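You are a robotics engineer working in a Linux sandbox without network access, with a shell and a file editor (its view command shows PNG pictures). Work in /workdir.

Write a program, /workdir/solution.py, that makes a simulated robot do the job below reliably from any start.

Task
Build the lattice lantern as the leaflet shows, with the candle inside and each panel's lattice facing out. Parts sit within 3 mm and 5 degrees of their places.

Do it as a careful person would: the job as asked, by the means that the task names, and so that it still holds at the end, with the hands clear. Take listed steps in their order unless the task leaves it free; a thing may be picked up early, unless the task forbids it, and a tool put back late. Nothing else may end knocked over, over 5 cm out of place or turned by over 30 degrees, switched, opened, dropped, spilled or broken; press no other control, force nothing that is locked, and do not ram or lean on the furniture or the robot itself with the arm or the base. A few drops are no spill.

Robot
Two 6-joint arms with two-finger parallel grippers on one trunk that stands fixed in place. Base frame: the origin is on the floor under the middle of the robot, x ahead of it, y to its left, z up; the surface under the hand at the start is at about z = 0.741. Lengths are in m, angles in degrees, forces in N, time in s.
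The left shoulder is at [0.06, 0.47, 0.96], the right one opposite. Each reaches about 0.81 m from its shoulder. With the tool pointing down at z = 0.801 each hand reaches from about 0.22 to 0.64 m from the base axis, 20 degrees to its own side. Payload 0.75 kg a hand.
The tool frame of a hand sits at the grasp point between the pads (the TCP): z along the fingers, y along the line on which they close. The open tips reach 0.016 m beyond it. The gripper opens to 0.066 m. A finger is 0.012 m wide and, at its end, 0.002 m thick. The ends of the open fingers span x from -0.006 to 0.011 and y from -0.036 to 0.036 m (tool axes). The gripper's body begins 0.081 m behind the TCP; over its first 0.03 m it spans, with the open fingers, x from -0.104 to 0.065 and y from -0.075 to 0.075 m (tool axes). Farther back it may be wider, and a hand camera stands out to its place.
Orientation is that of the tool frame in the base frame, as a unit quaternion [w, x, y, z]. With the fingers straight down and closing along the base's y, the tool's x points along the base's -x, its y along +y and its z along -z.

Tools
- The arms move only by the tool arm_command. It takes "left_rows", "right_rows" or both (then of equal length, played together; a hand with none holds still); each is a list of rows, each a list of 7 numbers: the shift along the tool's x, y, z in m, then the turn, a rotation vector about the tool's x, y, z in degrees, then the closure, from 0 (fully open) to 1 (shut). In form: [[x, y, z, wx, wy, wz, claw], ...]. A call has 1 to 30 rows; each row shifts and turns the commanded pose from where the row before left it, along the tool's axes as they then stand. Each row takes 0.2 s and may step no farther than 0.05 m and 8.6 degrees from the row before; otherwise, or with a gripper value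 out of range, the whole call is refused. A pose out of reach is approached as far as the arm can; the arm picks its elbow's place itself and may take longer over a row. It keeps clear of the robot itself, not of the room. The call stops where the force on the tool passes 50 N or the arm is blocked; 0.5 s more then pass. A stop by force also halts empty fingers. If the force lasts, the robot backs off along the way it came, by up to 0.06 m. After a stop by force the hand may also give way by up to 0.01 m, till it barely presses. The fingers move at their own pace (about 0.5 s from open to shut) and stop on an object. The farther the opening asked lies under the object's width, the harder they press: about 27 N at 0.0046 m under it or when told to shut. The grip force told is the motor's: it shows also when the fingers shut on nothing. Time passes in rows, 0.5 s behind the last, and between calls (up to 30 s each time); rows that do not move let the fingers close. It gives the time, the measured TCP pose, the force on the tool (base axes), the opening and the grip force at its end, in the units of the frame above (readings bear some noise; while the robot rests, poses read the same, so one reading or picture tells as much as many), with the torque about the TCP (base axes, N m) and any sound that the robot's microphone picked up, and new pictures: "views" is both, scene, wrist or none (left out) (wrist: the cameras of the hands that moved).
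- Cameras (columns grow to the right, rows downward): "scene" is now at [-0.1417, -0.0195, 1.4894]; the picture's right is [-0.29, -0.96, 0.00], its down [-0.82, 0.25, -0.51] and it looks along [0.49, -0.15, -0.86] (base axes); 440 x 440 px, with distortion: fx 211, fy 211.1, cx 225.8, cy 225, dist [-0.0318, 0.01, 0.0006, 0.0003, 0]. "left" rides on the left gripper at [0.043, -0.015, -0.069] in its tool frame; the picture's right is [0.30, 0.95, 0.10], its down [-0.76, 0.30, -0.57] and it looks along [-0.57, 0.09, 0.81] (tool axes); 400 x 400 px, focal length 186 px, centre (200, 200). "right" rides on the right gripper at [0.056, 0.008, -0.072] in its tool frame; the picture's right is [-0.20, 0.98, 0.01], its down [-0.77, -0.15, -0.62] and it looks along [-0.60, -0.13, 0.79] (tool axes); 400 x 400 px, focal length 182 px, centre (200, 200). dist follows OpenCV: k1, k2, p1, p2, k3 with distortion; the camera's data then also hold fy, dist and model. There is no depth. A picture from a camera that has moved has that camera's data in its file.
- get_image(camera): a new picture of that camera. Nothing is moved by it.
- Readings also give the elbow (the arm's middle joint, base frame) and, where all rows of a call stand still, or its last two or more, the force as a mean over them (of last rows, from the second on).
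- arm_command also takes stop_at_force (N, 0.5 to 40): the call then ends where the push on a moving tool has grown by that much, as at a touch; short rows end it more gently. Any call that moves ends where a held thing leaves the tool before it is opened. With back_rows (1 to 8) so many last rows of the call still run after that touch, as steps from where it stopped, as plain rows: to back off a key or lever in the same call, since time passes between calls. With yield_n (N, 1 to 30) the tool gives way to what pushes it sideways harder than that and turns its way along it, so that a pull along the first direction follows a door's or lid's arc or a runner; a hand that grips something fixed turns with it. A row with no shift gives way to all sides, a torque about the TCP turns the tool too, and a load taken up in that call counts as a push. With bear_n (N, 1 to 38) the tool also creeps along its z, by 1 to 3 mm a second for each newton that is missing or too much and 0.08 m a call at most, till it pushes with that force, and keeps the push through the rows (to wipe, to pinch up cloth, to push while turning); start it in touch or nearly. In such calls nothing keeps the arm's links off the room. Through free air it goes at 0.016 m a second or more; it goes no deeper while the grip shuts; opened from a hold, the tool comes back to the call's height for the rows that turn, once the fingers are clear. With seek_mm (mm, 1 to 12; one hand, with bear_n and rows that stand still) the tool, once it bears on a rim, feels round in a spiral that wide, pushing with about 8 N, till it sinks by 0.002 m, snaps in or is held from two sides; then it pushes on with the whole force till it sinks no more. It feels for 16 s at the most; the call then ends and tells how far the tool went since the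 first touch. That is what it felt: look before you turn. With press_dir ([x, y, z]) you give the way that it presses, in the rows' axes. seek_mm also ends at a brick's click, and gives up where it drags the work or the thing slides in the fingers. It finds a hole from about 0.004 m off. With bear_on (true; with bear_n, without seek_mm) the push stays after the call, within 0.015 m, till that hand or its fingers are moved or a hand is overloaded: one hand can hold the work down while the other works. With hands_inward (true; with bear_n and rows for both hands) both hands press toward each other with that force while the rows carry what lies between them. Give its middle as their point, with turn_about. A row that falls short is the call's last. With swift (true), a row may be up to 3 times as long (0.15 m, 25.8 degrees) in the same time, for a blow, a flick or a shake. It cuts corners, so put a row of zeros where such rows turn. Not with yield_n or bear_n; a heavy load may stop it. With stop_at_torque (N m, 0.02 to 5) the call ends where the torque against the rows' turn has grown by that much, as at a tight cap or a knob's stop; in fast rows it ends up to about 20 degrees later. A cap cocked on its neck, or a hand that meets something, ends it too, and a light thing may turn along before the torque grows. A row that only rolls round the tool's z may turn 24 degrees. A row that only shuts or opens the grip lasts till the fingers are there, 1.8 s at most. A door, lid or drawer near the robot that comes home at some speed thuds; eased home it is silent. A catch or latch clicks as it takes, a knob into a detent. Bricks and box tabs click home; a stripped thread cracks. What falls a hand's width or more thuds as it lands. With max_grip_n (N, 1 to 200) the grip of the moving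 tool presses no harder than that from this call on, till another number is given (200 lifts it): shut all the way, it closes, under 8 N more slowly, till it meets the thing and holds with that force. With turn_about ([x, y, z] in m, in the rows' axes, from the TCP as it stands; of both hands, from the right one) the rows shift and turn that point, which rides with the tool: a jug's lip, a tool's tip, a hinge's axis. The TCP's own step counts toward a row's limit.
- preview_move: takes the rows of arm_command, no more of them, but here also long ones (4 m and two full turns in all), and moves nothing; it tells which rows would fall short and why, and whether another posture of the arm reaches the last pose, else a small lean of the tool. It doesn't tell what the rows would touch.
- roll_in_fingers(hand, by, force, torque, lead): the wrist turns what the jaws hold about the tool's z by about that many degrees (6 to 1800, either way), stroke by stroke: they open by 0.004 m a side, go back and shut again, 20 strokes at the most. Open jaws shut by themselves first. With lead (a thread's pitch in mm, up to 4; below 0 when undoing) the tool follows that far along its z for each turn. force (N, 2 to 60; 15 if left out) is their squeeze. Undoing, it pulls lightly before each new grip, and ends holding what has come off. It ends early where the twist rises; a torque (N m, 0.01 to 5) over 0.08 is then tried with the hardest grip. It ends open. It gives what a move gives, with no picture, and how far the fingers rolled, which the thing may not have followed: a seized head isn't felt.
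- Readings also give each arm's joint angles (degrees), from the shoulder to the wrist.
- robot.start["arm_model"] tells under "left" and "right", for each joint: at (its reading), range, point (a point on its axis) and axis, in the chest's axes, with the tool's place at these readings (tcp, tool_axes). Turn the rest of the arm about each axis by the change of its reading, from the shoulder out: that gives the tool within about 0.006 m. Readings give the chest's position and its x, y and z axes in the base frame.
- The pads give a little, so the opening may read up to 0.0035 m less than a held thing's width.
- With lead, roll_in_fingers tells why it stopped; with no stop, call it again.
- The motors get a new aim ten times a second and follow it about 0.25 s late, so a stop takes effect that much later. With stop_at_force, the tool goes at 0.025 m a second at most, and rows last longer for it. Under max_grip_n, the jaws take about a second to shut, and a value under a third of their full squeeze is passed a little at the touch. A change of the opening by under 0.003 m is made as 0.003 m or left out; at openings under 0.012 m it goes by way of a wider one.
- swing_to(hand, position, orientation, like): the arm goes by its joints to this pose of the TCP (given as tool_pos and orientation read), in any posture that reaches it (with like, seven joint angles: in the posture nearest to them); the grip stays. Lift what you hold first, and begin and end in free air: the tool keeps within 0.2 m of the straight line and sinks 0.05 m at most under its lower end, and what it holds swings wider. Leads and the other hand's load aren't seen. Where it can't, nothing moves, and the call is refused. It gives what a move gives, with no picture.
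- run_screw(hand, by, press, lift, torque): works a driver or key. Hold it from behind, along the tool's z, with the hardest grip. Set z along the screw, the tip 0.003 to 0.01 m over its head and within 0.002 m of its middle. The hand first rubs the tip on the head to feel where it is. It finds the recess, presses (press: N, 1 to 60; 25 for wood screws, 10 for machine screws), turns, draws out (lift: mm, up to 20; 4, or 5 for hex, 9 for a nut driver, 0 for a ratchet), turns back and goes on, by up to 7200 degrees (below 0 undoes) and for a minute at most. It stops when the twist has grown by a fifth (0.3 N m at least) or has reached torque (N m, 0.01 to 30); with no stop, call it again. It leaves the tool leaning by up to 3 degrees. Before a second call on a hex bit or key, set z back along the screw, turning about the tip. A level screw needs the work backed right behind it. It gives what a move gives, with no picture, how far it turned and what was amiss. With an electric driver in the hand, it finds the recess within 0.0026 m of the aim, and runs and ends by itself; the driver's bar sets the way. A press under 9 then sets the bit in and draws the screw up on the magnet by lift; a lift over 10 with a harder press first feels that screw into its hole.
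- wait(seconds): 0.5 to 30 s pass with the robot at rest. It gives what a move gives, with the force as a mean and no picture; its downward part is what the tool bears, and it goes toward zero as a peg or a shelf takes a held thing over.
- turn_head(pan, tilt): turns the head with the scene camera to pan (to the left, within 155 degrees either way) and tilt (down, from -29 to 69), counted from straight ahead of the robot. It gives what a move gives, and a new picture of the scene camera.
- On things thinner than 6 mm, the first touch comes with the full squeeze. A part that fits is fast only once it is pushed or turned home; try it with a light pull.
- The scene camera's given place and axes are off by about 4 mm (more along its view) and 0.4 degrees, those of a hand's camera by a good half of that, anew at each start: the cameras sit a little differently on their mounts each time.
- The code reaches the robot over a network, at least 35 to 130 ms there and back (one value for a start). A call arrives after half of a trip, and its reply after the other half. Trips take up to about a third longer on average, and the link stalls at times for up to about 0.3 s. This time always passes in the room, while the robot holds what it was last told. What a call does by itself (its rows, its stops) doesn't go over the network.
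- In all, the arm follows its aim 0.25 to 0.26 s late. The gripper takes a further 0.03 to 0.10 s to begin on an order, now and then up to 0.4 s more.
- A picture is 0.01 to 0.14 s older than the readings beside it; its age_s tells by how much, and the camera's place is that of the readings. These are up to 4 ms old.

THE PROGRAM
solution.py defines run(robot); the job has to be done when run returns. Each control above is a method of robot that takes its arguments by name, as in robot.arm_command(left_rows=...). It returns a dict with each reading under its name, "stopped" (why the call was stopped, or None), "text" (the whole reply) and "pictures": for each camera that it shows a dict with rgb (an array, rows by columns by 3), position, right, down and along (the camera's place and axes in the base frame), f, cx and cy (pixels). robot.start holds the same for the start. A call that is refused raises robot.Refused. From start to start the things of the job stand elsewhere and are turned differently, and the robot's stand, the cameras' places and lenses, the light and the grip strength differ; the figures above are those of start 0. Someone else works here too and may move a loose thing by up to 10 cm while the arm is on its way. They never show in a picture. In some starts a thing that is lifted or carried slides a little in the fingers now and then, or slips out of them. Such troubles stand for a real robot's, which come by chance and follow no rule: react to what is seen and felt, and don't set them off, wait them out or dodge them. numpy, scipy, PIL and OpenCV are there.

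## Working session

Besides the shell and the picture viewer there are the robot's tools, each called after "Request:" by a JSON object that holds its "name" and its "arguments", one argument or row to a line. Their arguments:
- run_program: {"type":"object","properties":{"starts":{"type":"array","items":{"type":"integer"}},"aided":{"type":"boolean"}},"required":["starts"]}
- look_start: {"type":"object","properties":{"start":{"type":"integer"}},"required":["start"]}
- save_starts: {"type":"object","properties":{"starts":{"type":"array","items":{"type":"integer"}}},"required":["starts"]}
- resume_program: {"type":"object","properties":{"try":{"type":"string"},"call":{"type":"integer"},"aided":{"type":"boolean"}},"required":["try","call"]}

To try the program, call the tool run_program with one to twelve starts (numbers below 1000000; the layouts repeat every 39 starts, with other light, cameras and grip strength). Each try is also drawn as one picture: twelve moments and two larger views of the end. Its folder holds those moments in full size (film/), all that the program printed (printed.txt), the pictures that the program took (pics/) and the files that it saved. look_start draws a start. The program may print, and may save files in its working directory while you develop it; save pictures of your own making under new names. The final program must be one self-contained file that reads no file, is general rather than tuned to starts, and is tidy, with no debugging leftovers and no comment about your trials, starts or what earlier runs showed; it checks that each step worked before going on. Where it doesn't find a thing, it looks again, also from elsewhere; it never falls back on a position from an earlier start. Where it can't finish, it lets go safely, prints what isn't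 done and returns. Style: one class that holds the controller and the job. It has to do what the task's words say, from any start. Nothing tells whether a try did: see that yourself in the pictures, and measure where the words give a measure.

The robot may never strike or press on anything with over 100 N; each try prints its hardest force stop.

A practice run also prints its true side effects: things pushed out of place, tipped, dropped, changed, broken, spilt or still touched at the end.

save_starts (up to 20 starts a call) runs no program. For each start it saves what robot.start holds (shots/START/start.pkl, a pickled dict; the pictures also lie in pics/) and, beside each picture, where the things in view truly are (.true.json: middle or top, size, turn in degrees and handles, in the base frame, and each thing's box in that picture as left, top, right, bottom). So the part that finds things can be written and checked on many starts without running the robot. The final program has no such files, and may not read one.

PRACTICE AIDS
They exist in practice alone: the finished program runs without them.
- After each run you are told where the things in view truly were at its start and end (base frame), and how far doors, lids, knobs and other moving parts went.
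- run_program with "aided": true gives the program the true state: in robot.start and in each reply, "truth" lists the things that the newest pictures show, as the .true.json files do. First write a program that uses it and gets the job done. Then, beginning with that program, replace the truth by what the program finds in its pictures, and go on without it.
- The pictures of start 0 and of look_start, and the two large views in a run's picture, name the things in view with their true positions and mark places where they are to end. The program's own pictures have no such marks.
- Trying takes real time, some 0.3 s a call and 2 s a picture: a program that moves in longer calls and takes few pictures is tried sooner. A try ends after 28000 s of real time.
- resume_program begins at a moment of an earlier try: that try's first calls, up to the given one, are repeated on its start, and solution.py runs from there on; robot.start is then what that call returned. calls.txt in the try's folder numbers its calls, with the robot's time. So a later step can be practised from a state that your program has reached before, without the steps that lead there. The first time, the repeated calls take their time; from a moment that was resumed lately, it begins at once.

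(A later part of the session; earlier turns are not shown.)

```bash
cd /workdir; cat src/a_head.py
```

```text
"""Builds the lattice lantern with two soft arms.

The parts are found in the scene picture and then tracked by their edges in the hands' pictures.
One Kalman filter holds the parts' poses, their scale, the table's height and the calibration of
both arms, so every picture also tells where the fingers truly are. Each part is picked, passed to
the other hand where the reach asks for it, measured in the fingers, fitted and checked.
"""
import itertools
from types import SimpleNamespace as Record

import cv2
import numpy as np
from scipy.optimize import linear_sum_assignment
from scipy.spatial import cKDTree
from scipy.spatial.distance import cdist
from scipy.spatial.transform import Rotation

MM, DEG = 0.001, np.pi / 180
X, Y, Z = range(3)


# ---------------------------------------------------------------------------- poses

def shift(x=0.0, y=0.0, z=0.0):
    """Pose, or array of poses, that only shifts."""
    offset = np.stack(np.broadcast_arrays(x, y, z), -1)
    pose = np.tile(np.eye(4), offset.shape[:-1] + (1, 1))
    pose[..., :3, 3] = offset
    return pose


def turn(axis, angle):
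    """Pose, or array of poses, that only turns about one axis."""
    pose = shift(np.zeros(np.shape(angle)))
    i, j = (axis + 1) % 3, (axis + 2) % 3
    pose[..., i, i] = pose[..., j, j] = np.cos(angle)
    pose[..., j, i] = np.sin(angle)
    pose[..., i, j] = -np.sin(angle)
    return pose


def twist(step):
    """Pose from six numbers: a shift and a rotation vector."""
    pose = shift(step[..., 0], step[..., 1], step[..., 2])
    pose[..., :3, :3] = Rotation.from_rotvec(step[..., 3:6]).as_matrix()
    return pose


def grown(step):
    """Pose from a twist and, as a seventh number, a share by which the thing grows."""
    pose = twist(step)
    pose[..., :3, :3] *= 1 + step[..., 6, None, None]
    return pose


def inverse(pose):
    return np.linalg.inv(pose)


def between(start, end):
    """Shift and rotation vector that lead from one pose to another, in the first one's axes."""
    step = inverse(start) @ end
    return np.concatenate([step[..., :3, 3], Rotation.from_matrix(step[..., :3, :3]).as_rotvec()], -1)


def apply(pose, points):
    return points @ np.swapaxes(pose[..., :3, :3], -1, -2) + pose[..., None, :3, 3]


def adjoint(pose):
    """Matrix that takes a small twist from a pose's own axes to the outer ones."""
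    matrix = np.kron(np.eye(2), pose[:3, :3])
    matrix[:3, 3:] = np.cross(pose[:3, 3], pose[:3, :3].T).T
    return matrix


def length(vectors):
    return np.linalg.norm(vectors, axis=-1)


def combinations(*values):
    """All combinations of the given values, as one flat array for each."""
    return [grid.ravel() for grid in np.meshgrid(*values, indexing="ij")]


def spread(millimetres, degrees):
    """Standard deviations of a twist."""
    return np.r_[np.broadcast_to(millimetres, 3) * MM, np.broadcast_to(degrees, 3) * DEG]


def nearest(pose, poses):
    return length(between(pose, poses) / spread(1, 1)).argmin()


def thinned(items, most):
    return items[::len(items) // most + 1]


# ---------------------------------------------------------------------------- boxes

def box(width, depth, bottom, top, x=0.0, y=0.0):
    """Lowest and highest corner of a box that is given in millimetres."""
    return np.array([[x - width / 2, y - depth / 2, bottom], [x + width / 2, y + depth / 2, top]]) * MM


def box_points(bounds, pitch):
    """Points on the faces of a box, its corners among them."""
    lines = [np.linspace(low, high, int((high - low) / pitch) + 2) for low, high in bounds.T]
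    points = np.column_stack(combinations(*lines))
    return points[((points == bounds[0]) | (points == bounds[1])).any(1)]


def box_distance(points, bounds):
    """Distance of points from a box, below zero inside it."""
    outside = np.maximum(bounds[0] - points, points - bounds[1])
    return length(np.maximum(outside, 0)) + np.minimum(outside.max(-1), 0)


def gaps(centres, radii, obstacles, enough=0.04):
    """Least distance of each set of balls from the obstacles, which are pairs of a pose and a box."""
    flat, flat_radii = centres.reshape(-1, 3), np.broadcast_to(radii, centres.shape[:-1]).ravel()
    least = np.full(len(flat), enough)
    for pose, bounds in obstacles:
        corners = apply(pose, box_points(bounds, 9))
        low, high = corners.min(0) - enough - radii.max(), corners.max(0) + enough + radii.max()
        near = np.flatnonzero((flat[:, Z] < high[Z]) & (flat[:, Y] > low[Y]) & (flat[:, Y] < high[Y]))
        distance = box_distance(apply(inverse(pose), flat[near]), bounds) - flat_radii[near]
        least[near] = np.minimum(least[near], distance)
    return least.reshape(centres.shape[:-1]).min(-1)


def hidden(points, eyes, pose, boxes):
    """Tells for each point whether the boxes at this pose block its line of sight."""
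    def blocked(starts, rays, bounds):
        near = (bounds[:, 0] + 0.1 * MM - starts[:, None]) / rays[:, None]
        far = (bounds[:, 1] - 0.1 * MM - starts[:, None]) / rays[:, None]
        return (np.minimum(near, far).max(-1).clip(0) < np.maximum(near, far).min(-1).clip(None, 1)).any(1)

    starts = apply(inverse(pose), points)
    rays = (eyes - points) @ pose[:3, :3] + 1e-12
    hit = blocked(starts, rays, np.array([[boxes[:, 0].min(0), boxes[:, 1].max(0)]]))
    if hit.any():
        hit[hit] = blocked(starts[hit], rays[hit], boxes)
    return hit


# ---------------------------------------------------------------------------- the robot

SIDE = {"left": 1, "right": -1}
AXES = (Z, Y, Y, X, Y, X)
UPPER_ARM, ELBOW_OFFSET, FOREARM, HAND = 0.3, 0.05955, 0.3, 0.1998
LOWEST = np.array([-170, -98, 23, -168, 14, -171]) * DEG
HIGHEST = np.array([170, 67, 170, 168, 122, 171]) * DEG
SAG = np.array([0, -1.4, -0.45, 0, -0.05, 0]) * DEG           # command less reading, mid-way
ARM_ERRORS = np.r_[spread(4, (0.5, 0.5, 0)), np.array([1, 1, 1, 2.5, 2, 2]) * DEG,
                   spread((1.5, 1.5, 4), 0.45)]                # of an arm's shoulder, joints and camera
FRICTION = np.array([0.11, 1.14, 0.33, 0.11, 0.13, 0.13]) * DEG  # half a joint's dead band
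DOWN = np.diag([-1.0, 1, -1, 1])
PINCH = shift(2.5 * MM, 0, 12 * MM)                            # where the fingertips close, from the TCP
FULL_OPENING = 0.066
TRUNK = box(470, 1300, 0, 900, x=-75)
FINGER = np.array([[-81, -20, 25, 7, 28], [-58, -24, 24, 7, 28], [-45, -28, 31, 6, 28],
                   [-30, -22, 22, 4.5, 24], [16, -3, 8.5, 0, 2]]) * MM  # z, then the spans of x and y
HAND_BOXES = [box(50, 154, -97, -72), box(60, 70, -220, -97, x=-12), box(80, 60, -140, -95, x=-80),
              box(42, 54, -92, -68, x=46)]                     # the last one is the hand's camera


def links(joints):
    """Frames of the six joints and of the tool, from the shoulder."""
    offsets = (shift(), shift(), shift(ELBOW_OFFSET, 0, UPPER_ARM) @ turn(Y, -90 * DEG),
               shift(), shift(FOREARM), shift())
    frames = [shift()]
    for index, offset in enumerate(offsets):
        frames.append(frames[-1] @ offset @ turn(AXES[index], joints[..., index]))
    return frames[1:] + [frames[-1] @ shift(HAND) @ turn(Y, 90 * DEG)]


def solve_links(tool):
    """Joint angles, elbow up, for tool poses from the shoulder; too far a pose stretches the arm."""
    wrist = tool[..., :3, 3] - HAND * tool[..., :3, 2]
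    upper, bend = np.hypot(UPPER_ARM, ELBOW_OFFSET), np.arctan2(ELBOW_OFFSET, UPPER_ARM)
    span = length(wrist)
    at_shoulder = np.arccos(np.clip((upper ** 2 + span ** 2 - FOREARM ** 2) / (2 * upper * span), -1, 1))
    elbow = np.arccos(np.clip((span ** 2 - upper ** 2 - FOREARM ** 2) / (2 * upper * FOREARM), -1, 1)) + bend
    pan = np.arctan2(wrist[..., Y], wrist[..., X])
    lift = np.arctan2(length(wrist[..., :2]), wrist[..., Z]) - at_shoulder - bend
    rest = turn(Y, 90 * DEG - lift - elbow) @ turn(Z, -pan) @ tool @ turn(Y, -90 * DEG)
    return np.stack([pan, lift, elbow, np.arctan2(rest[..., 1, 0], -rest[..., 2, 0]),
                     np.arccos(np.clip(rest[..., 0, 0], -1, 1)),
                     np.arctan2(rest[..., 0, 1], rest[..., 0, 2])], -1)


def joint_twists(frames):
    return np.column_stack([adjoint(frame)[:, 3 + axis] for frame, axis in zip(frames, AXES)])


def strain(joints):
    """Cost of a posture: it grows toward the joints' limits and is infinite past them."""
    room = np.minimum(joints - LOWEST, HIGHEST - joints)
    ease = np.array([10, 10, 35, 15, 15, 10]) * DEG
    return np.where((room > 0).all(-1), 2 * ((1 - room / ease).clip(0) ** 2).sum(-1), np.inf)


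def finger_span(z):
    """A finger's least and greatest x, and its least and greatest distance from its pad, at this z."""
    return [np.interp(z, FINGER[:, 0], column) for column in FINGER.T[1:]]


def hand_boxes(opening):
    """The hand as boxes that can block a view."""
    z = np.array([-72, -58, -45, -32, -21, -11, -3, 4, 10, 16]) * MM
    x0, x1, y0, y1 = finger_span(z)
    slices = np.moveaxis([[x0, opening / 2 + y0, z], [x1, opening / 2 + y1, z]], -1, 0)
    finger = np.stack([np.minimum(slices[1:, 0], slices[:-1, 0]) - 1.5 * MM,
                       np.maximum(slices[1:, 1], slices[:-1, 1]) + 1.5 * MM], 1)
    return np.concatenate([finger, np.sort(finger * [1, -1, 1], 1), HAND_BOXES])


def hand_balls(opening, pitch=0.022):
    """The hand, with the space between its fingers, as balls that must keep clear of things: centres and radii."""
    fingers = []
    for z in np.arange(0.016, -0.065, -0.75 * pitch):
        x0, x1, _, y1 = finger_span(z)
        outline = box_points(np.array([[x0, -opening / 2 - y1], [x1, opening / 2 + y1]]), pitch)
        fingers.extend(np.insert(outline, Z, z, axis=1))
    body = np.vstack([box_points(bounds + [[0.011], [-0.011]], 0.04) for bounds in HAND_BOXES])
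    return np.vstack([fingers, body]), np.r_[np.zeros(len(fingers)), np.full(len(body), 0.02)]


# ---------------------------------------------------------------------------- the parts

def carve(solids, cuts=(), rings=()):
    """Shape of boxes less cuts, with round edges added.

    Its edges are rows, 2 mm apart, of: place, direction, the normals of both faces, edge number.
    """
    solids, cuts, unit = np.array(solids), np.reshape(cuts, (-1, 2, 3)), np.eye(3)
    grid = [np.unique(np.concatenate([solids, cuts])[:, :, axis].round(6)) for axis in range(3)]
    cells = np.stack(np.meshgrid(*[(line[1:] + line[:-1]) / 2 for line in grid], indexing="ij"), -1)
    full = np.zeros(cells.shape[:3], bool)
    for index, bounds in enumerate([*solids, *cuts]):
        full[box_distance(cells, bounds) < 0] = index < len(solids)
    edges = []
    for a, b, c in ((X, Y, Z), (Y, Z, X), (Z, X, Y)):
        padded = np.pad(full.transpose(a, b, c), ((0, 0), (1, 1), (1, 1)))
        for j, k, u, v in itertools.product(range(len(grid[b])), range(len(grid[c])), (0, 1), (0, 1)):
            convex = (padded[:, j:j + 2, k:k + 2].sum((1, 2)) == 1) & padded[:, j + u, k + v]
            for low, high in grid[a][np.flatnonzero(np.diff(np.r_[0, convex, 0]))].reshape(-1, 2):
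                edges.append([np.r_[unit[a] * along + unit[b] * grid[b][j] + unit[c] * grid[c][k],
                                    unit[a], unit[b] * (1 - 2 * u), unit[c] * (1 - 2 * v)]
                              for along in np.arange(low + 1.5 * MM, high - MM, 2 * MM)])
    boxes, left = [], full.copy()
    for low in np.argwhere(full):
        if left[tuple(low)]:
            high = low + 1
            for axis in (Z, Y, X):
                for end in range(high[axis] + 1, full.shape[axis] + 1):
                    if full[tuple(map(slice, low, np.where(unit[axis], end, high)))].all():
                        high[axis] = end
            left[tuple(map(slice, low, high))] = False
            boxes.append([[line[i] for line, i in zip(grid, corner)] for corner in (low, high)])
    return shape(edges + list(rings), boxes, solids)


def ring(radius, height, outward, upward):
    """A level round edge, as four arcs."""
    arcs = np.linspace(0, 2 * np.pi, 60, endpoint=False).reshape(4, -1)
    return [[np.r_[radius * MM * c, radius * MM * s, height * MM, -s, c, 0, outward * c, outward * s, 0, 0, 0, upward]
             for c, s in zip(np.cos(arc), np.sin(arc))] for arc in arcs]


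def shape(edges, boxes, hulls):
    """A shape has edges to track, boxes that block the view and hulls to keep clear of."""
    rows = [np.r_[row, number] for number, edge in enumerate(edges) for row in edge]
    return Record(edges=np.array(rows), boxes=np.array(boxes), hulls=np.array(hulls))


PITCH = 52                                                     # from the lantern's middle to its posts, mm
ROLLS, TUMBLES, QUARTERS = (turn(axis, np.arange(4) * 90 * DEG) for axis in (X, Y, Z))
TWELFTHS = turn(Z, np.arange(12) * 30 * DEG)
CORNERS = ((-1, -1), (1, -1), (1, 1), (-1, 1))
RACK_SLOTS = (-84, -28, 28, 84)
POST = [box(20, 20, 12, 122), box(10, 10, 0, 134)]
GROOVES = [box(5, 7, 12, 122, x=7.5), box(7, 5, 12, 122, y=7.5),
           box(5, 7, 12, 122, x=-7.5), box(7, 5, 12, 122, y=-7.5)]
SHAPES = {
    "base": carve([box(148, 148, 0, 22)], [box(10.6, 10.6, 9, 22, PITCH * x, PITCH * y) for x, y in CORNERS],
                  ring(20.4, 22, -1, 1)),
    "holder": carve([box(120, 120, 0, 28)]),
    "rack": carve([box(110, 220, 0, 28)], [box(110, 6.8, 10, 28, y=y) for y in RACK_SLOTS]),
    "candle": shape(ring(19, 20, 1, 1) + ring(19, 0, 1, -1),
                    [box(34, 16, 0, 20), box(26, 26, 0, 20), box(16, 34, 0, 20), box(7, 7, 20, 38)],
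                    [box(36, 36, 0, 20), box(8, 8, 20, 38)]),
    "post": carve(POST, GROOVES[:2]),
    "unseen post": carve(POST),
    "panel": carve([box(93, 6, 0, 109)]),
    "rail": carve([box(156, 20, 0, 14)],
                  [box(10.6, 10.6, 0, 14, x=PITCH), box(10.6, 10.6, 0, 14, x=-PITCH), box(12.8, 20, 9, 14)]),
    "handle": carve([box(168, 12, 0, 22)], [box(20.8, 12, 0, 5, x=PITCH), box(20.8, 12, 0, 5, x=-PITCH)]),
}
# Faces that differ: their distance from the middle, the half-width of their dark zone, the place of
# their light border (all mm), and the axes they lie on. The model has the dark ones on the plus side.
FACES = {"post": (10, 1.5, 6.75, (X, Y)), "panel": (3, 25, 42.5, (Y,))}
MISSES = 2                                                     # pictures without a part after which it is sought
CONVINCING = 0.22                                              # least edge score of a part that is really there
CERTAIN = 0.35                                                 # the same where many poses have been tried
# How much redder and how much brighter than the table each kind looks, as logarithms.
COLOURS = {"base": (0.63, -0.1), "holder": (0.42, 0.1), "rack": (0.36, 0.2), "candle": (0.23, 0.75),
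           "post": (0.6, -0.7), "panel": (0.3, 0.2), "rail": (0.6, -0.1), "handle": (0.42, -0.8)}

# How each kind is taken: its width between the fingers (the second one holds after a fall) and how much wider
# they open; in how many turns about its upright axis; the heights over its seat at which it can catch, grouped
# by the strokes that pass them; and where the fingertips may end (x, y, z, and a cost). Lengths are in mm.
HANDLING = {
    "base": Record(widths=[53.6], spare=16, turns=2, ledges=[[0]], spots=[(0, -47.2, 18, 0)]),
    "rack": Record(widths=[22.6], spare=4, turns=2, ledges=[[0]], spots=[(x, -98.7, 23.5, 0) for x in (0, -30, 30)]),
    "candle": Record(widths=[37.5], spare=16, turns=24, ledges=[[5]], spots=[(0, 0, 8, 0)]),
    "post": Record(widths=[20], spare=16, turns=4, ledges=[[12]], spots=[(0, 0, 103, 0), (0, 0, 65, 1), (0, 0, 30, 2)]),
    "panel": Record(widths=[6, 10], spare=16, turns=2, ledges=[[121], [110]],
                    spots=[(x, 0, 96, (x / 25) ** 2) for x in (0, -16, 16, -33, 33)]),
    "rail": Record(widths=[20, 14], spare=16, turns=2, ledges=[[12]],
                   spots=[(x, 0, 3, (x / 35) ** 2) for x in (-14, 14, -35, 35, -66, 66)]),
    "handle": Record(widths=[12, 22], spare=16, turns=2, ledges=[[10, 5]],
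                     spots=[(x, 0, 8, (x / 35) ** 2) for x in (0, -15, 15, -30, 30, -72, 72)]),
}
ORDER = ("candle", "post", "panel", "rail", "handle")          # as on the leaflet
# The turns in which each kind can lie, and those about its middle that leave its outline much alike.
RESTS = {"candle": ROLLS[:2], "post": TUMBLES[1] @ TWELFTHS[:4], "panel": QUARTERS[:2] @ ROLLS[1],
         "rail": ROLLS, "handle": ROLLS}
LIKENESSES = {"base": QUARTERS, "holder": QUARTERS, "rack": QUARTERS[::2], "candle": QUARTERS[:1],
              "post": QUARTERS[:2] @ ROLLS[::2], "panel": TUMBLES, "rail": ROLLS, "handle": ROLLS}


def fingertips_at(places, yaws, tilts):
    """Tool poses, turned and tilted from straight down, whose fingertips reach down to these places."""
    rise = (4 * np.cos(tilts) + 5.75 * abs(np.sin(tilts))) * MM
    return shift(*places.T) @ shift(z=rise) @ turn(Z, yaws) @ turn(Y, tilts) @ DOWN @ inverse(PINCH)


def grasps(kind, scale, all_round):
    """Tool poses, in the part's axes, at which it can be pinched from above or from all round, and their costs."""
    way, hull = HANDLING[kind], SHAPES[kind].hulls[0] * scale
    side, index, yaws, tilts = combinations(np.arange(len(LIKENESSES[kind]) if all_round else 1), np.arange(len(way.spots)),
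                                            np.arange(way.turns) * 2 * np.pi / way.turns, np.arange(-72, 73, 12) * DEG)
    sides, spots, size = LIKENESSES[kind][side], np.array(way.spots)[index], hull[1] - hull[0]
    places = (spots[:, :3] * scale * MM - hull.mean(0)) * abs(size @ sides[:, :3, :3]) / size
    tools = shift(*hull.mean(0)) @ sides @ fingertips_at(places, yaws, tilts)
    corners = apply(inverse(tools), box_points(SHAPES[kind].hulls[-1] * scale, 0.02))
    fits = gaps(corners, np.zeros(1), [(shift(), bounds) for bounds in HAND_BOXES]) > 0.01
    return tools, np.where(fits, spots[:, 3] + (tilts / (36 * DEG)) ** 2, np.inf)


def skewed(tools, angle, opening):
    """Tool poses that lean out of the plane of their grasps, raised so that no fingertip gets lower."""
    leaning = tools @ PINCH @ turn(X, angle) @ inverse(PINCH)
    return shift(z=(abs(leaning[..., Z, Y]) - abs(tools[..., Z, Y])).clip(0) * opening / 2) @ leaning


# ---------------------------------------------------------------------------- pictures

def develop(shot):
    """A picture without lens distortion, with its colours and a map of its edges' directions."""
    rgb, focal, centre = shot["rgb"].astype(np.float32), shot["f"], np.array([shot["cx"], shot["cy"]]) - 0.5
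    if "dist" in shot:
        lens = np.array([[focal, 0, centre[0]], [0, shot["fy"], centre[1]], [0, 0, 1]])
        focal, centre = 2 * focal, 2 * centre
        plain = np.array([[focal, 0, centre[0]], [0, focal, centre[1]], [0, 0, 1]])
        size = (2 * rgb.shape[1], 2 * rgb.shape[0])
        maps = cv2.initUndistortRectifyMap(lens, np.array(shot["dist"]), None, plain, size, cv2.CV_32FC1)
        rgb = cv2.remap(rgb, *maps, cv2.INTER_CUBIC).clip(0)
    red, green, blue = np.moveaxis(np.log(cv2.GaussianBlur(rgb, (0, 0), 0.8) + 8), -1, 0)
    colour = np.dstack([red - green, (red + green + blue) / 3, green - blue])
    weighted = colour * np.float32([1, 0.6, 0.7])
    across, down = cv2.Sobel(weighted, -1, 1, 0), cv2.Sobel(weighted, -1, 0, 1)
    xx, yy, xy = (across ** 2).sum(-1), (down ** 2).sum(-1), (across * down).sum(-1)
    peak = cv2.dilate(xx + yy, np.ones((3, 3)))
    edges = cv2.GaussianBlur(np.dstack([yy - xx, -2 * xy]) / (peak + 0.05)[..., None], (0, 0), 0.7)
    return Record(rgb=rgb, focal=focal, centre=centre, colour=colour, edges=edges)


def camera_pose(shot):
    pose = shift(*shot["position"])
    pose[:3, :3] = Rotation.from_matrix(np.column_stack([shot["right"], shot["down"], shot["along"]])).as_matrix()
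    return pose


def project(picture, points):
    return points[..., :2] / points[..., 2:].clip(0.005) * picture.focal + picture.centre


def lookup(image, pixels, method=cv2.INTER_LINEAR):
    """Values of an image at a two-dimensional array of pixels."""
    return cv2.remap(image, pixels.astype(np.float32), None, method)


def in_frame(picture, pixels):
    return ((pixels > 6) & (pixels < np.array(picture.rgb.shape[1::-1]) - 7)).all(-1)


def trace(picture, poses, edges):
    """Pixels of edge points at poses in the camera's frame, and a millimetre along each edge."""
    pixels = project(picture, apply(poses, edges[:, :3]))
    return pixels, project(picture, apply(poses, edges[:, :3] + edges[:, 3:6] * MM)) - pixels + 1e-9


def balanced(edges, most=130):
    """A choice of edge points in which long edges don't drown the short ones."""
    numbers = edges[:, 12].astype(int)
    shares = np.bincount(numbers)[numbers] ** -0.5
    shares = (shares * min(2, most / shares.sum())).clip(0, 1)
    return edges[np.diff(np.floor(np.cumsum(shares)), prepend=0) > 0]


def edge_match(picture, poses, edges):
    """How well the picture's edges follow the given ones at each pose, from -1 to 1."""
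    pixels, along = trace(picture, poses, edges)
    found, u, v = lookup(picture.edges, pixels), along[..., 0], along[..., 1]
    return ((found[..., 0] * (u * u - v * v) + found[..., 1] * 2 * u * v) / (u * u + v * v)).mean(-1)


def edge_peaks(picture, pixels, normals):
    """Offsets along the normals, and strengths, of the picture's edges near the pixels."""
    steps = np.arange(-4, 4.1, 0.5)
    lines = pixels[:, None] + steps[:, None] * normals[:, None]
    aside = normals[:, None, ::-1] * [1, -1]
    profile = sum(lookup(picture.rgb, lines + side * aside, cv2.INTER_CUBIC) for side in (-1, 0, 1)) / 3
    slope = profile[:, 2:] - profile[:, :-2]
    power = np.sqrt(slope.mean(-1) ** 2 + 6 * slope.var(-1))
    before, here, after = power[:, :-2], power[:, 1:-1], power[:, 2:]
    offsets = steps[2:-2] + (0.25 * (before - after) / np.minimum(before - 2 * here + after, -1e-6)).clip(-1, 1)
    return offsets, np.where((here > before) & (here >= after) & (here > 4), here / (here + 12), 0)


# ---------------------------------------------------------------------------- the table

CELL = 0.005
GRID_X, GRID_Y = np.arange(0.15, 0.85, CELL), np.arange(-0.7, 0.7, CELL)
GRID = (len(GRID_X), len(GRID_Y))
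STAND_OFF = 0.045                                              # how far the open hand waits behind a grasp
LIFT = 0.035                                                   # how far a picked part is raised
HOVER = 0.018                                                  # how far a part waits over its seat's mouth
ENTERED = 0.0015                                               # how far under a ledge a part has surely passed it
SLIDE = 0.012                                                  # how far a panel may slide home by itself
FINE = 0.008                                                   # spacing of the fingers' points in tight places
SKEWS = np.array([0, -10, 10, -20, 20, -31, 31, -42, 42]) * DEG  # a loose part turns into fingers that are this far off
HANDY_PLACE = np.array([0.34, -0.04])                          # where both arms work at ease
SEARCH_PLACES = [(x, y) for y in (0.12, -0.12, 0.36, -0.4) for x in (0.55, 0.3)]
WORTH_SLIDING = 4                                              # least saving for which a stand is moved
CLEARING = 2                                                   # cost of taking a part out of the way
PASSING = 5                                                    # cost of handing a part over
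MEETINGS = np.vstack([shift(x, y, 0.91) @ TWELFTHS for x, y in ((0.27, 0), (0.33, 0.08), (0.33, -0.08))])
ON_TABLE = spread((1, 1, 0), (0, 0, 0.6))                      # the ways in which a thing on the table can move
PLAY = {"rack": spread((1.5, 0.4, 0.3), (1.2, 0.2, 0.4)), "holder": spread((0.7, 0.7, 0.3), (0.3, 0.3, 11)),
        "base": spread((1.5, 1.5, 4), 1.5)}                    # how loosely a part sits in each of these
SEATED = spread((0.3, 0.3, 0.2), (0.15, 0.15, 0.8))            # how near its seat a fitted part is
PATIENCE = 16                                                  # troubles after which the job is given up


def hulls_of(mask, least):
    """Convex hulls of a mask's patches that have at least so many cells."""
    filled = np.zeros(mask.shape, np.uint8)
    mask = cv2.morphologyEx(mask.astype(np.uint8), cv2.MORPH_OPEN, np.ones((3, 3)))
    for contour in cv2.findContours(mask, cv2.RETR_EXTERNAL, cv2.CHAIN_APPROX_SIMPLE)[0]:
        if cv2.contourArea(contour) >= least:
            cv2.fillConvexPoly(filled, cv2.convexHull(contour), 1)
    return filled


def distance_from(mask):
    """Distance of each cell from a mask, below zero inside it."""
    outside, inside = (cv2.distanceTransform(cells, cv2.DIST_L2, 5).clip(0, 200) for cells in (1 - mask, mask))
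    return (outside - inside) * CELL
```

```bash
cd /workdir; cat src/c_move.py
```

```text
    # ------------------------------------------------------------------------ moving

    def follow(self, arm, path, pace=0.03):
        """Moves on from the last aim through joint readings, taking up each joint's dead band where it turns back."""
        commands = [arm.aim + SAG + arm.slack]
        for joints in path:
            change = joints - arm.aim
            arm.slack = np.where(abs(change) > 0.015 * DEG, np.sign(change) * FRICTION, arm.slack)
            for command in (arm.aim + SAG + arm.slack, joints + SAG + arm.slack):
                tools = links(np.linspace(commands[-1], command, 9))[-1]
                steps = between(tools[:-1], tools[1:]).reshape(8, 2, 3)
                count = int(np.ceil(8 * (length(steps) / [pace, 7 * DEG]).max() - 1e-6))
                commands.extend(np.linspace(commands[-1], command, count + 1)[1:])
            arm.aim = joints
        tools = links(np.array(commands + 3 * commands[-1:]))[-1]
        self.send(arm, between(tools[:-1], tools[1:]))

    def send(self, arm, steps):
        rows = np.column_stack([steps[:, :3], steps[:, 3:] / DEG, np.full(len(steps), arm.closure)]).tolist()
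        for first in range(0, len(rows), 30):
            reply = self.robot.arm_command(**{f"{arm.name}_rows": rows[first:first + 30]})
            self.read(reply)
            if reply["stopped"]:
                arm.aim, arm.slack = arm.joints, -SAG
                raise RuntimeError(f"the {arm.name} arm was stopped: {reply['stopped']}")

    def set_opening(self, arm, opening):
        closure = float(np.clip(1 - opening / FULL_OPENING, 0, 1))
        if closure != arm.closure:
            arm.closure = closure
            self.send(arm, np.zeros((5, 6)))

    def glide(self, arm, tools, pace=0.012, catch_up=0.75):
        """Moves the tool in straight lines through these poses, making up this share of what it has lagged.

        Without catching up, the push stays bounded while the tool touches something.
        """
        arm.aim = arm.aim + catch_up * (arm.joints - arm.aim)
        last, path = self.tool(arm, arm.aim), []
        for tool in np.reshape(tools, (-1, 4, 4)):
            step = between(last, tool)
            shares = np.linspace(0, 1, int(length(step[:3]) / pace) + 2)[1:, None]
            path.extend(self.solve(arm, last @ twist(shares * step)))
            last = tool
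        if abs(np.diff([arm.joints] + path, axis=0)).max() > 40 * DEG:
            raise RuntimeError(f"the {arm.name} arm cannot follow a straight line here")
        self.follow(arm, np.clip(path, LOWEST - 4 * DEG, HIGHEST + 3 * DEG), pace * 1.5)

    def settle(self, arm, tool, point, tolerance):
        """Corrects the tool's pose till a point of the room that rides with it is near enough, or it is blocked."""
        riding, lag = apply(inverse(tool), point[None]), 0
        for attempt in range(12):
            self.glide(arm, tool)
            error = apply(self.tool(arm), riding)[0] - point
            lag += error * (attempt > 0)
            if length(error * [1, 1, 0.6]) < tolerance * 1.12 ** attempt or length(lag) > 0.012:
                return

    def obstacles(self, arm=None, skip=()):
        """Boxes that an arm must keep clear of: the resting parts, the trunk and the other arm."""
        boxes = [(self.pose(part), bounds) for part in self.located() for bounds in self.hulls(part)
                 if part not in skip and (not part.arm or arm and part.arm is not arm)]
        if arm:
            boxes += self.arm_boxes(self.other(arm), self.other(arm).joints)
        return boxes + [(shift(), TRUNK)]

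    def arm_boxes(self, arm, joints):
        frames, span = arm.stand @ links(joints + arm.offsets), arm.opening / MM
        hand = HAND_BOXES + [box(60, 58 + span, -81, -20), box(38, 38 + span, -20, 16)]
        return [(frames[-1], bounds) for bounds in hand] + [(frames[3], box(380, 90, -45, 45, x=150))]

    @staticmethod
    def on_map(values, points):
        """Values of a map of the table top under these points."""
        cells = (points[..., 1::-1] - [GRID_Y[0], GRID_X[0]]) / CELL
        return lookup(values, cells.clip(0, np.array(GRID[::-1]) - 1))

    def room_gaps(self, centres, radii):
        """Least distance of each set of balls from the table and the foreign things on it."""
        low, tall = np.moveaxis(self.on_map(self.room.distances, centres), -1, 0)
        height = centres[..., Z] - self.table
        low, tall = np.maximum(low, height - 0.08), np.maximum(tall + 0.25 * height, height - 0.31)
        return (np.minimum(height, np.minimum(low, tall)) - radii).min(-1)

    def clearance(self, arm, joints, hand, obstacles, load=None):
        """Least distance of the forearm, the hand and its load from everything, for each posture."""
        frames = [arm.stand @ frame for frame in links(joints + arm.offsets)]
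        centres, radii = hand
        if load:
            carried = apply(load.local, np.vstack([box_points(bounds, 0.025) for bounds in self.hulls(load)]))
            centres, radii = np.vstack([centres, carried]), np.r_[radii, np.zeros(len(carried))]
        forearm = np.linspace(0.1, FOREARM, 5)[:, None] * [1, 0, 0]
        centres = np.concatenate([apply(frames[-1], centres), apply(frames[3], forearm)], -2)
        radii = np.r_[radii, np.full(len(forearm), 0.045)]
        return np.minimum(gaps(centres, radii, obstacles), self.room_gaps(centres, radii))

    def travel(self, arm, *goals):
        """Brings the arm to the first of these postures to which there is a free way."""
        for goal in goals:
            if abs(goal - arm.joints).max() < 0.5 * DEG:
                return
            spare, way = self.way_to(arm, goal)
            if spare > (-0.012 if goal is goals[-1] else -0.005):
                arm.aim = arm.joints
                self.follow(arm, way)
                return
        raise RuntimeError(f"the {arm.name} arm finds no free way")

    def way_to(self, arm, goal):
        """The shortest of some ways that keeps clear of everything, or else the clearest: its room to spare, and it."""
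        start, home, up = arm.joints, self.parked(arm), np.array([0, -DEG, 0, 0, 0, 0])
        ways = [[]] + [[start + up * a, goal + up * b] for a, b in itertools.product((2, 8, 16, 28), repeat=2)]
        ways += [[start + up * rise, home, goal + up * rise] for rise in (0, 10, 25)]
        ways += [[end + up * 12 + self.random.normal(0, 12 * DEG, 6) for end in (start, goal)] for _ in range(60)]
        hand, obstacles, best = hand_balls(arm.opening), self.obstacles(arm), (-np.inf, None)
        for way in ways:
            corners = [start, *(np.clip(via, LOWEST, HIGHEST) for via in way), goal]
            path = np.vstack([np.linspace(a, b, int(abs((b - a) * [3, 3, 2, 1, 1.5, 1]).max() / (5 * DEG)) + 2)
                              for a, b in zip(corners, corners[1:])])
            gap, tips = self.clearance(arm, path, hand, obstacles, arm.part), self.tool(arm, path)[:, :3, 3]
            needed = np.minimum(*(gap[end] - 3 * MM + 0.15 * length(tips - tips[end]) for end in (0, -1)))
            spare = (gap - needed.clip(None, 0.025)).min()
            if spare > best[0]:
                best = spare, corners[1:]
            if spare >= 0:
                break
        return best

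    def parked(self, arm):
        return solve_links(shift(0.3, -0.05 * SIDE[arm.name], 0.12) @ DOWN)

    def park(self, arm):
        if abs(arm.joints - self.parked(arm)).max() > 4 * DEG:
            self.travel(arm, self.parked(arm))

    # ------------------------------------------------------------------------ looking

    def look(self, arm, leave=()):
        reply = self.robot.get_image(camera=arm.name)
        return self.observe(arm, reply["pictures"][arm.name], leave)

    def aim_camera(self, arm, points, distance, earlier=(), postures=(), keep_out=()):
        """Brings a free hand's camera to where it sees these points well.

        It avoids the directions of earlier pictures, earlier postures, and extra boxes.
        """
        target = points.mean(0)
        headings, tilts, rolls, factors = combinations(np.arange(0, 360, 20) * DEG, np.array([15, 32, 48, 62, 76]) * DEG,
                                                       np.arange(0, 360, 45) * DEG, [1, 1.25, 1.6, 2.1, 2.8])
        eyes = shift(*target) @ turn(Z, headings) @ turn(Y, tilts) @ DOWN @ turn(Z, rolls) @ shift(z=-distance * factors)
        joints = self.solve(arm, eyes @ turn(Y, 17 * DEG) @ shift(*-arm.mount[:3, 3]))
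        costs = 0.3 * strain(joints) + 4 * np.log(factors) + (tilts / DEG - 42) ** 2 / 900 + 0.1 * length(joints - arm.joints)
        for picture in earlier:
            toward = (target - picture.eye[:3, 3]) / length(target - picture.eye[:3, 3])
            costs += 6 * np.exp(-length(eyes[:, :3, Z] - toward) / 0.42)
        for posture in postures:
            costs += 3 * np.exp(-length((joints - posture) * [2, 2, 2, 1.5, 1.5, 0.7]) ** 2 / 2)
        order, obstacles, best = np.argsort(costs)[:np.isfinite(costs).sum()], self.obstacles(arm) + list(keep_out), []
        for first in range(0, len(order), 250):
            batch = order[first:first + 250]
            best.extend(batch[self.clearance(arm, joints[batch], hand_balls(FULL_OPENING), obstacles) > 0.02])
            if len(best) > 120:
                break
        if not best:
            raise RuntimeError(f"the {arm.name} hand finds no place to look from")
        other = self.other(arm)
        starts, ends = np.tile(points, (len(best), 1)), np.repeat(eyes[best, :3, 3], len(points), 0)
        blocked = np.any([hidden(starts, ends, pose, boxes)
                          for pose, boxes in self.screens() + [(self.tool(other), hand_boxes(other.opening))]], 0)
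        self.travel(arm, *joints[best][np.argsort(costs[best] + 8 * blocked.reshape(len(best), -1).mean(1))[:30:3]])
        self.set_opening(arm, FULL_OPENING)

    def outline(self, parts, most=60):
        """Some points of the room along the edges of these parts."""
        return thinned(np.vstack([self.edges_of(part, self.pose(part))[:, :3] for part in parts]), most)

    def nearest_arm(self, point):
        return min(self.arms, key=lambda arm: length(point - arm.shoulder[:3, 3]))

    def look_from_head(self):
        """Raises the hands clear of whatever may stand near them, parks them and takes the scene picture."""
        for arm in sorted(self.arms, key=lambda arm: -self.tool(arm)[Z, 3]):
            rise = self.table + 0.26 - self.tool(arm)[Z, 3]
            if rise > 0:
                self.travel(arm, self.solve(arm, shift(z=rise) @ self.tool(arm)).clip(LOWEST, HIGHEST))
            self.park(arm)
        return self.picture(self.head, self.robot.get_image(camera="scene")["pictures"]["scene"])

    def map_room(self, picture):
        """Maps the table top, the low foreign things on it and the leaflets that stand behind them."""
        colour, bare, known = self.segment(picture)
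        bare = self.table_map(picture, bare) > 0.6
        known = cv2.dilate(self.table_map(picture, known), np.ones((5, 5))) > 0
        top = cv2.erode(hulls_of(bare, 2000), np.ones((5, 5)))
        foreign = ~bare & ~known
        tall = hulls_of(foreign & (self.table_map(picture, colour)[..., 1] > 0.25) & (GRID_X[:, None] > 0.57), 300)
        low = cv2.morphologyEx(foreign * top, cv2.MORPH_OPEN, np.ones((5, 5)))
        self.room = Record(distances=np.dstack([distance_from(low), distance_from(tall)]),
                           free=distance_from(1 - top * (1 - low) * (1 - tall)))

    # ------------------------------------------------------------------------ planning

    def widths(self, part):
        """The widths that a part can have between the fingers."""
        return np.array(HANDLING[part.kind].widths[:1 + part.fallen]) * MM * self.scale

    def jaws(self, part):
        """Opening with which the fingers pass over a part."""
        return min(self.widths(part).max() + HANDLING[part.kind].spare * MM, FULL_OPENING)

    def mouth(self, kind):
        """Height over its seat at which this kind of part first meets the lantern."""
        return HANDLING[kind].ledges[0][0] * MM * self.scale

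    def lift(self, part):
        """How far a part is raised when it is picked."""
        return self.mouth(part.kind) + HOVER if part.parent is self.base else LIFT * (1 + part.fallen)

    def grasps(self, part):
        """A part's grasps and their costs; of a held part, the nearest one gives way to the true one."""
        tools, costs = grasps(part.kind, self.scale, part.fallen or part in self.stands)
        for fumble in part.fumbles:
            costs[nearest(fumble, tools)] += 2
        if part.arm:
            tools[nearest(inverse(part.local), tools)] = inverse(part.local)
        return tools, costs

    def access(self, part, poses, rise, obstacles=None, skew=0.0):
        """Cost, by pose, arm and grasp, of holding a part there, of raising it and of drawing the hand back."""
        tools, costs = self.grasps(part)
        hand = hand_balls(self.jaws(part), FINE if rise else 0.03)
        tools, table = poses[:, None] @ tools, []
        if skew:
            tools, costs = skewed(tools, skew, self.jaws(part)), costs + abs(skew) / (3 * DEG)
        for arm in self.arms:
            joints = self.solve(arm, np.array([tools, tools @ shift(z=-STAND_OFF), shift(z=rise) @ tools]))
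            cost = costs + strain(joints).max(0)
            cost[np.ptp(joints, axis=0).max(-1) > 90 * DEG] = np.inf
            for index, possible in enumerate(np.isfinite(cost)):
                if obstacles and possible.any():
                    gap = np.minimum(*(self.clearance(arm, stage[index, possible], hand, obstacles) for stage in joints[:2]))
                    cost[index, possible] += np.where(gap > MM, 2 * (1 - gap / (6 * MM)).clip(0), np.inf)
            table.append(cost)
        return np.stack(table, 1)

    def pickings(self, part):
        """Cost, by skew, arm and grasp, of picking a resting part."""
        others, skews = self.obstacles(skip=[part]), SKEWS[:1 if part.parent else None if part.kind == "panel" else 5]
        return np.vstack([self.access(part, self.pose(part)[None], self.lift(part), others, skew) for skew in skews])

    def sharing(self, part):
        """Cost, for each pair of grasps, of both hands holding the part at once."""
        key = part.kind, part.fallen
        if key not in self.shared:
            centres, radii = hand_balls(self.jaws(part))
            balls, reach = apply(grasps(part.kind, self.scale, part.fallen)[0], centres), radii + radii[:, None]
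            gap = np.zeros((len(balls), len(balls)))
            for first, second in np.argwhere(np.triu(cdist(balls.mean(1), balls.mean(1)) > 0.09)):
                gap[first, second] = gap[second, first] = (cdist(balls[first], balls[second]) - reach).min()
            self.shared[key] = np.where(gap > 0.022, 0.04 / gap.clip(0.01), np.inf)
        return self.shared[key]

    def passes(self, part):
        """Cost, for each pair of a left and a right grasp, of handing a part over, and the best pose for it."""
        others = self.obstacles(skip=[part])
        in_air = 0.3 * self.access(part, MEETINGS, 0, others)
        in_air[gaps(apply(MEETINGS, box_points(self.hulls(part)[-1], 0.02)), np.zeros(1), others) < 0.02] = np.inf
        pairs = in_air[:, 0, :, None] + in_air[:, 1, None, :]
        return pairs.min(0) + self.sharing(part) + PASSING, pairs.argmin(0)

    def routes(self, part, seats):
        """Cheapest way to bring a part to each seat, passing it between the hands as needed.

        A route has a cost, the pose on the base, the skew of the first grasp, and legs: an arm, a grasp,
        and the pose in the air at which that arm takes the part over (None for the first).
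        """
        tools, rise, others = self.grasps(part)[0], self.mouth(part.kind) + HOVER, self.obstacles(skip=[part])
        if part.arm:
            held = np.full((1, 2, len(tools)), np.inf)
            held[0, self.arms.index(part.arm), nearest(inverse(part.local), tools)] = 0
        else:
            held = 0.5 * self.pickings(part)
        stages, givers, routes = [held.min(0)], [], []
        for seat in seats:
            goals = self.pose(self.base) @ seat
            at_goals = self.access(part, goals, rise, others)
            if part.kind == "panel":
                at_goals = np.minimum(at_goals, self.access(part, goals @ shift(z=SLIDE), rise - SLIDE, others) + 3)
            at_goals += 20 * (abs(tools[:, Z, Y]) > 0.7)
            if part.kind != "candle" and not givers and (stages[0] + at_goals).min() > held.min() + at_goals.min() + PASSING:
                pairs, meetings = self.passes(part)
                for _ in range(5):
                    totals = np.array([stages[-1][1] + pairs, stages[-1][0] + pairs.T])
                    stages.append(totals.min(-1))
                    givers.append(totals.argmin(-1))
            totals = np.array(stages)[:, None] + at_goals
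            stage, goal, hand, grasp = np.unravel_index(totals.argmin(), totals.shape)
            legs = []
            for giver in givers[:stage][::-1]:
                given = giver[hand, grasp]
                legs.append((self.arms[hand], tools[grasp], MEETINGS[meetings[(given, grasp) if hand else (grasp, given)]]))
                hand, grasp = 1 - hand, given
            legs.append((self.arms[hand], tools[grasp], None))
            routes.append(Record(part=part, cost=totals.min(), seat=seat[goal], legs=legs[::-1],
                                 skew=SKEWS[held[:, hand, grasp].argmin()]))
        return routes

    def next_route(self, parts):
        """Pairs like parts with the free seats at the least cost, and gives the hardest of these routes."""
        seats = self.seats(parts[0].kind)
        routes = [self.routes(part, seats) for part in parts]
        costs = np.array([[route.cost for route in row] for row in routes]).clip(0, 100)
        costs[costs.min(1) == 100] += 3 * costs.min(0)
        chosen = [routes[row][column] for row, column in zip(*linear_sum_assignment(costs))]
        return max((route for route in chosen if route.cost < 100), key=lambda route: route.cost, default=None)

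    def seats(self, kind):
        """The free seats for this kind of part: for each, the poses on the base that fill it."""
        if kind == "candle":
            seats = (shift(z=17) @ TWELFTHS)[None]
        elif kind == "post":
            seats = QUARTERS[:, None] @ shift(-PITCH, -PITCH, 10)
        elif kind == "panel":
            seats = QUARTERS[:, None] @ shift(0, PITCH, 22)
        elif kind == "rail":
            seats = QUARTERS[:, None] @ shift(0, PITCH, 132) @ QUARTERS[::2]
        else:
            seats = QUARTERS[:2, None] @ shift(z=136) @ QUARTERS[::2]
        seats[..., :3, 3] *= MM * self.scale
        for part in self.parts:
            if part.fitted and part.kind == kind:
                seats = seats[length(seats[:, 0, :3, 3] - part.local[:3, 3]) > 0.02]
            if part.fitted and part.kind == "rail" and kind in ("rail", "handle"):
                seats = seats[(abs(seats[:, 0, :3, X] @ part.local[:3, X]) > 0.7) == (kind == "rail")]
        return seats

    def margin(self, part, poses, obstacles):
        """Distance of a part, at poses on the table, from obstacles, foreign things and the table's edge."""
        points = apply(poses, box_points(self.hulls(part)[0], 0.025))
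        return np.minimum(gaps(points, np.zeros(1), obstacles), self.on_map(self.room.free, points).min(-1) + 0.01)

    def can_slide(self, stand, places, obstacles):
        """Tells to which places a stand can slide straight, without nearing the obstacles too much."""
        pose, free = self.pose(stand), np.ones(len(places), bool)
        least, moves = min(self.margin(stand, pose[None], obstacles)[0] - MM, 0.012), between(pose, places)
        for share in np.linspace(1, 0.1, 10):
            if free.any():
                free[free] = self.margin(stand, pose @ twist(share * moves[free]), obstacles) > least
        return free

    def effort(self, stand, poses):
        """How hard the hands would find the base's seats, or the rack's panels, with it at each pose."""
        if stand is self.base:
            work = [(self.all_of(kind)[-1], seat[0], self.mouth(kind) + HOVER)
                    for kind in ("candle", "post", "panel") for seat in self.seats(kind)]
        else:
            work = [(part, part.local, LIFT) for part in self.family(stand)[1:]]
        total = 0
        for part, local, rise in work:
            far = [part in self.located() and arm is not self.nearest_arm(self.middle(part)) for arm in self.arms]
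            passing = np.multiply(far, 30 if part.kind == "candle" else PASSING)
            costs = self.access(part, poses @ local, rise).min(-1)
            total += (costs + 0.2 * costs ** 2 + passing).min(-1).clip(0, 40)
        return total

    def better_place(self, stand):
        """A slide of the base or the rack that makes the work much easier, if there is one.

        It has an arm, a grasp, the poses on its way and the loose parts that lie in that way.
        """
        pose, loose = self.pose(stand), []
        if stand is self.base:
            x, y, yaws = combinations(*[np.linspace(-0.28, 0.28, 29)] * 2, np.linspace(-45, 45, 7) * DEG)
            places = shift(x, y) @ pose @ turn(Z, yaws)
            loose = [part for part in self.located() if part not in self.stands and not (part.parent or part.arm)
                     and self.pickings(part).min() < 12]
        else:
            x, y, yaws = combinations(*[np.linspace(-0.036, 0.036, 7)] * 2, np.linspace(-23, 23, 7) * DEG)
            places = (shift(x, y, self.table) @ stand.home @ turn(Z, yaws))[np.hypot(x, y) < 0.039]
        places = places[self.can_slide(stand, places, self.obstacles(skip=self.family(stand) + loose))]
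        if not len(places):
            return None
        places = places[np.argsort(length(places[:, :2, 3] - HANDY_PLACE))]
        places = np.vstack([thinned(places[:350], 100), thinned(places[350:1500], 60)])
        moves, fixed = between(pose, places), self.obstacles(skip=self.family(stand) + loose)
        passable = [self.can_slide(stand, places, [(self.pose(part), self.hulls(part)[0])]) for part in loose]
        gains = (self.effort(stand, pose[None]) - self.effort(stand, places) - 10 * length(moves[:, :3])
                 - length(moves[:, 3:]) - 100 * (0.04 - self.margin(stand, places, fixed))
                 - sum(CLEARING * ~free for free in passable))
        for index in np.argsort(-gains)[:min(20, (gains > WORTH_SLIDING).sum())]:
            way = pose @ twist(np.linspace(0, moves[index], int(length(moves[index] / spread(25, 15))) + 2))
            in_way = [part for part, free in zip(loose, passable) if not free[index]]
            costs = self.access(stand, way, FINE, self.obstacles(skip=[stand] + in_way)).mean(0)
            if costs.min() < 7.5:
                costs += [[5 * bool(arm.part)] for arm in self.arms]
                hand, grasp = np.unravel_index(costs.argmin(), costs.shape)
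                return Record(arm=self.arms[hand], grasp=self.grasps(stand)[0][grasp], way=way, in_way=in_way)
        return None
```

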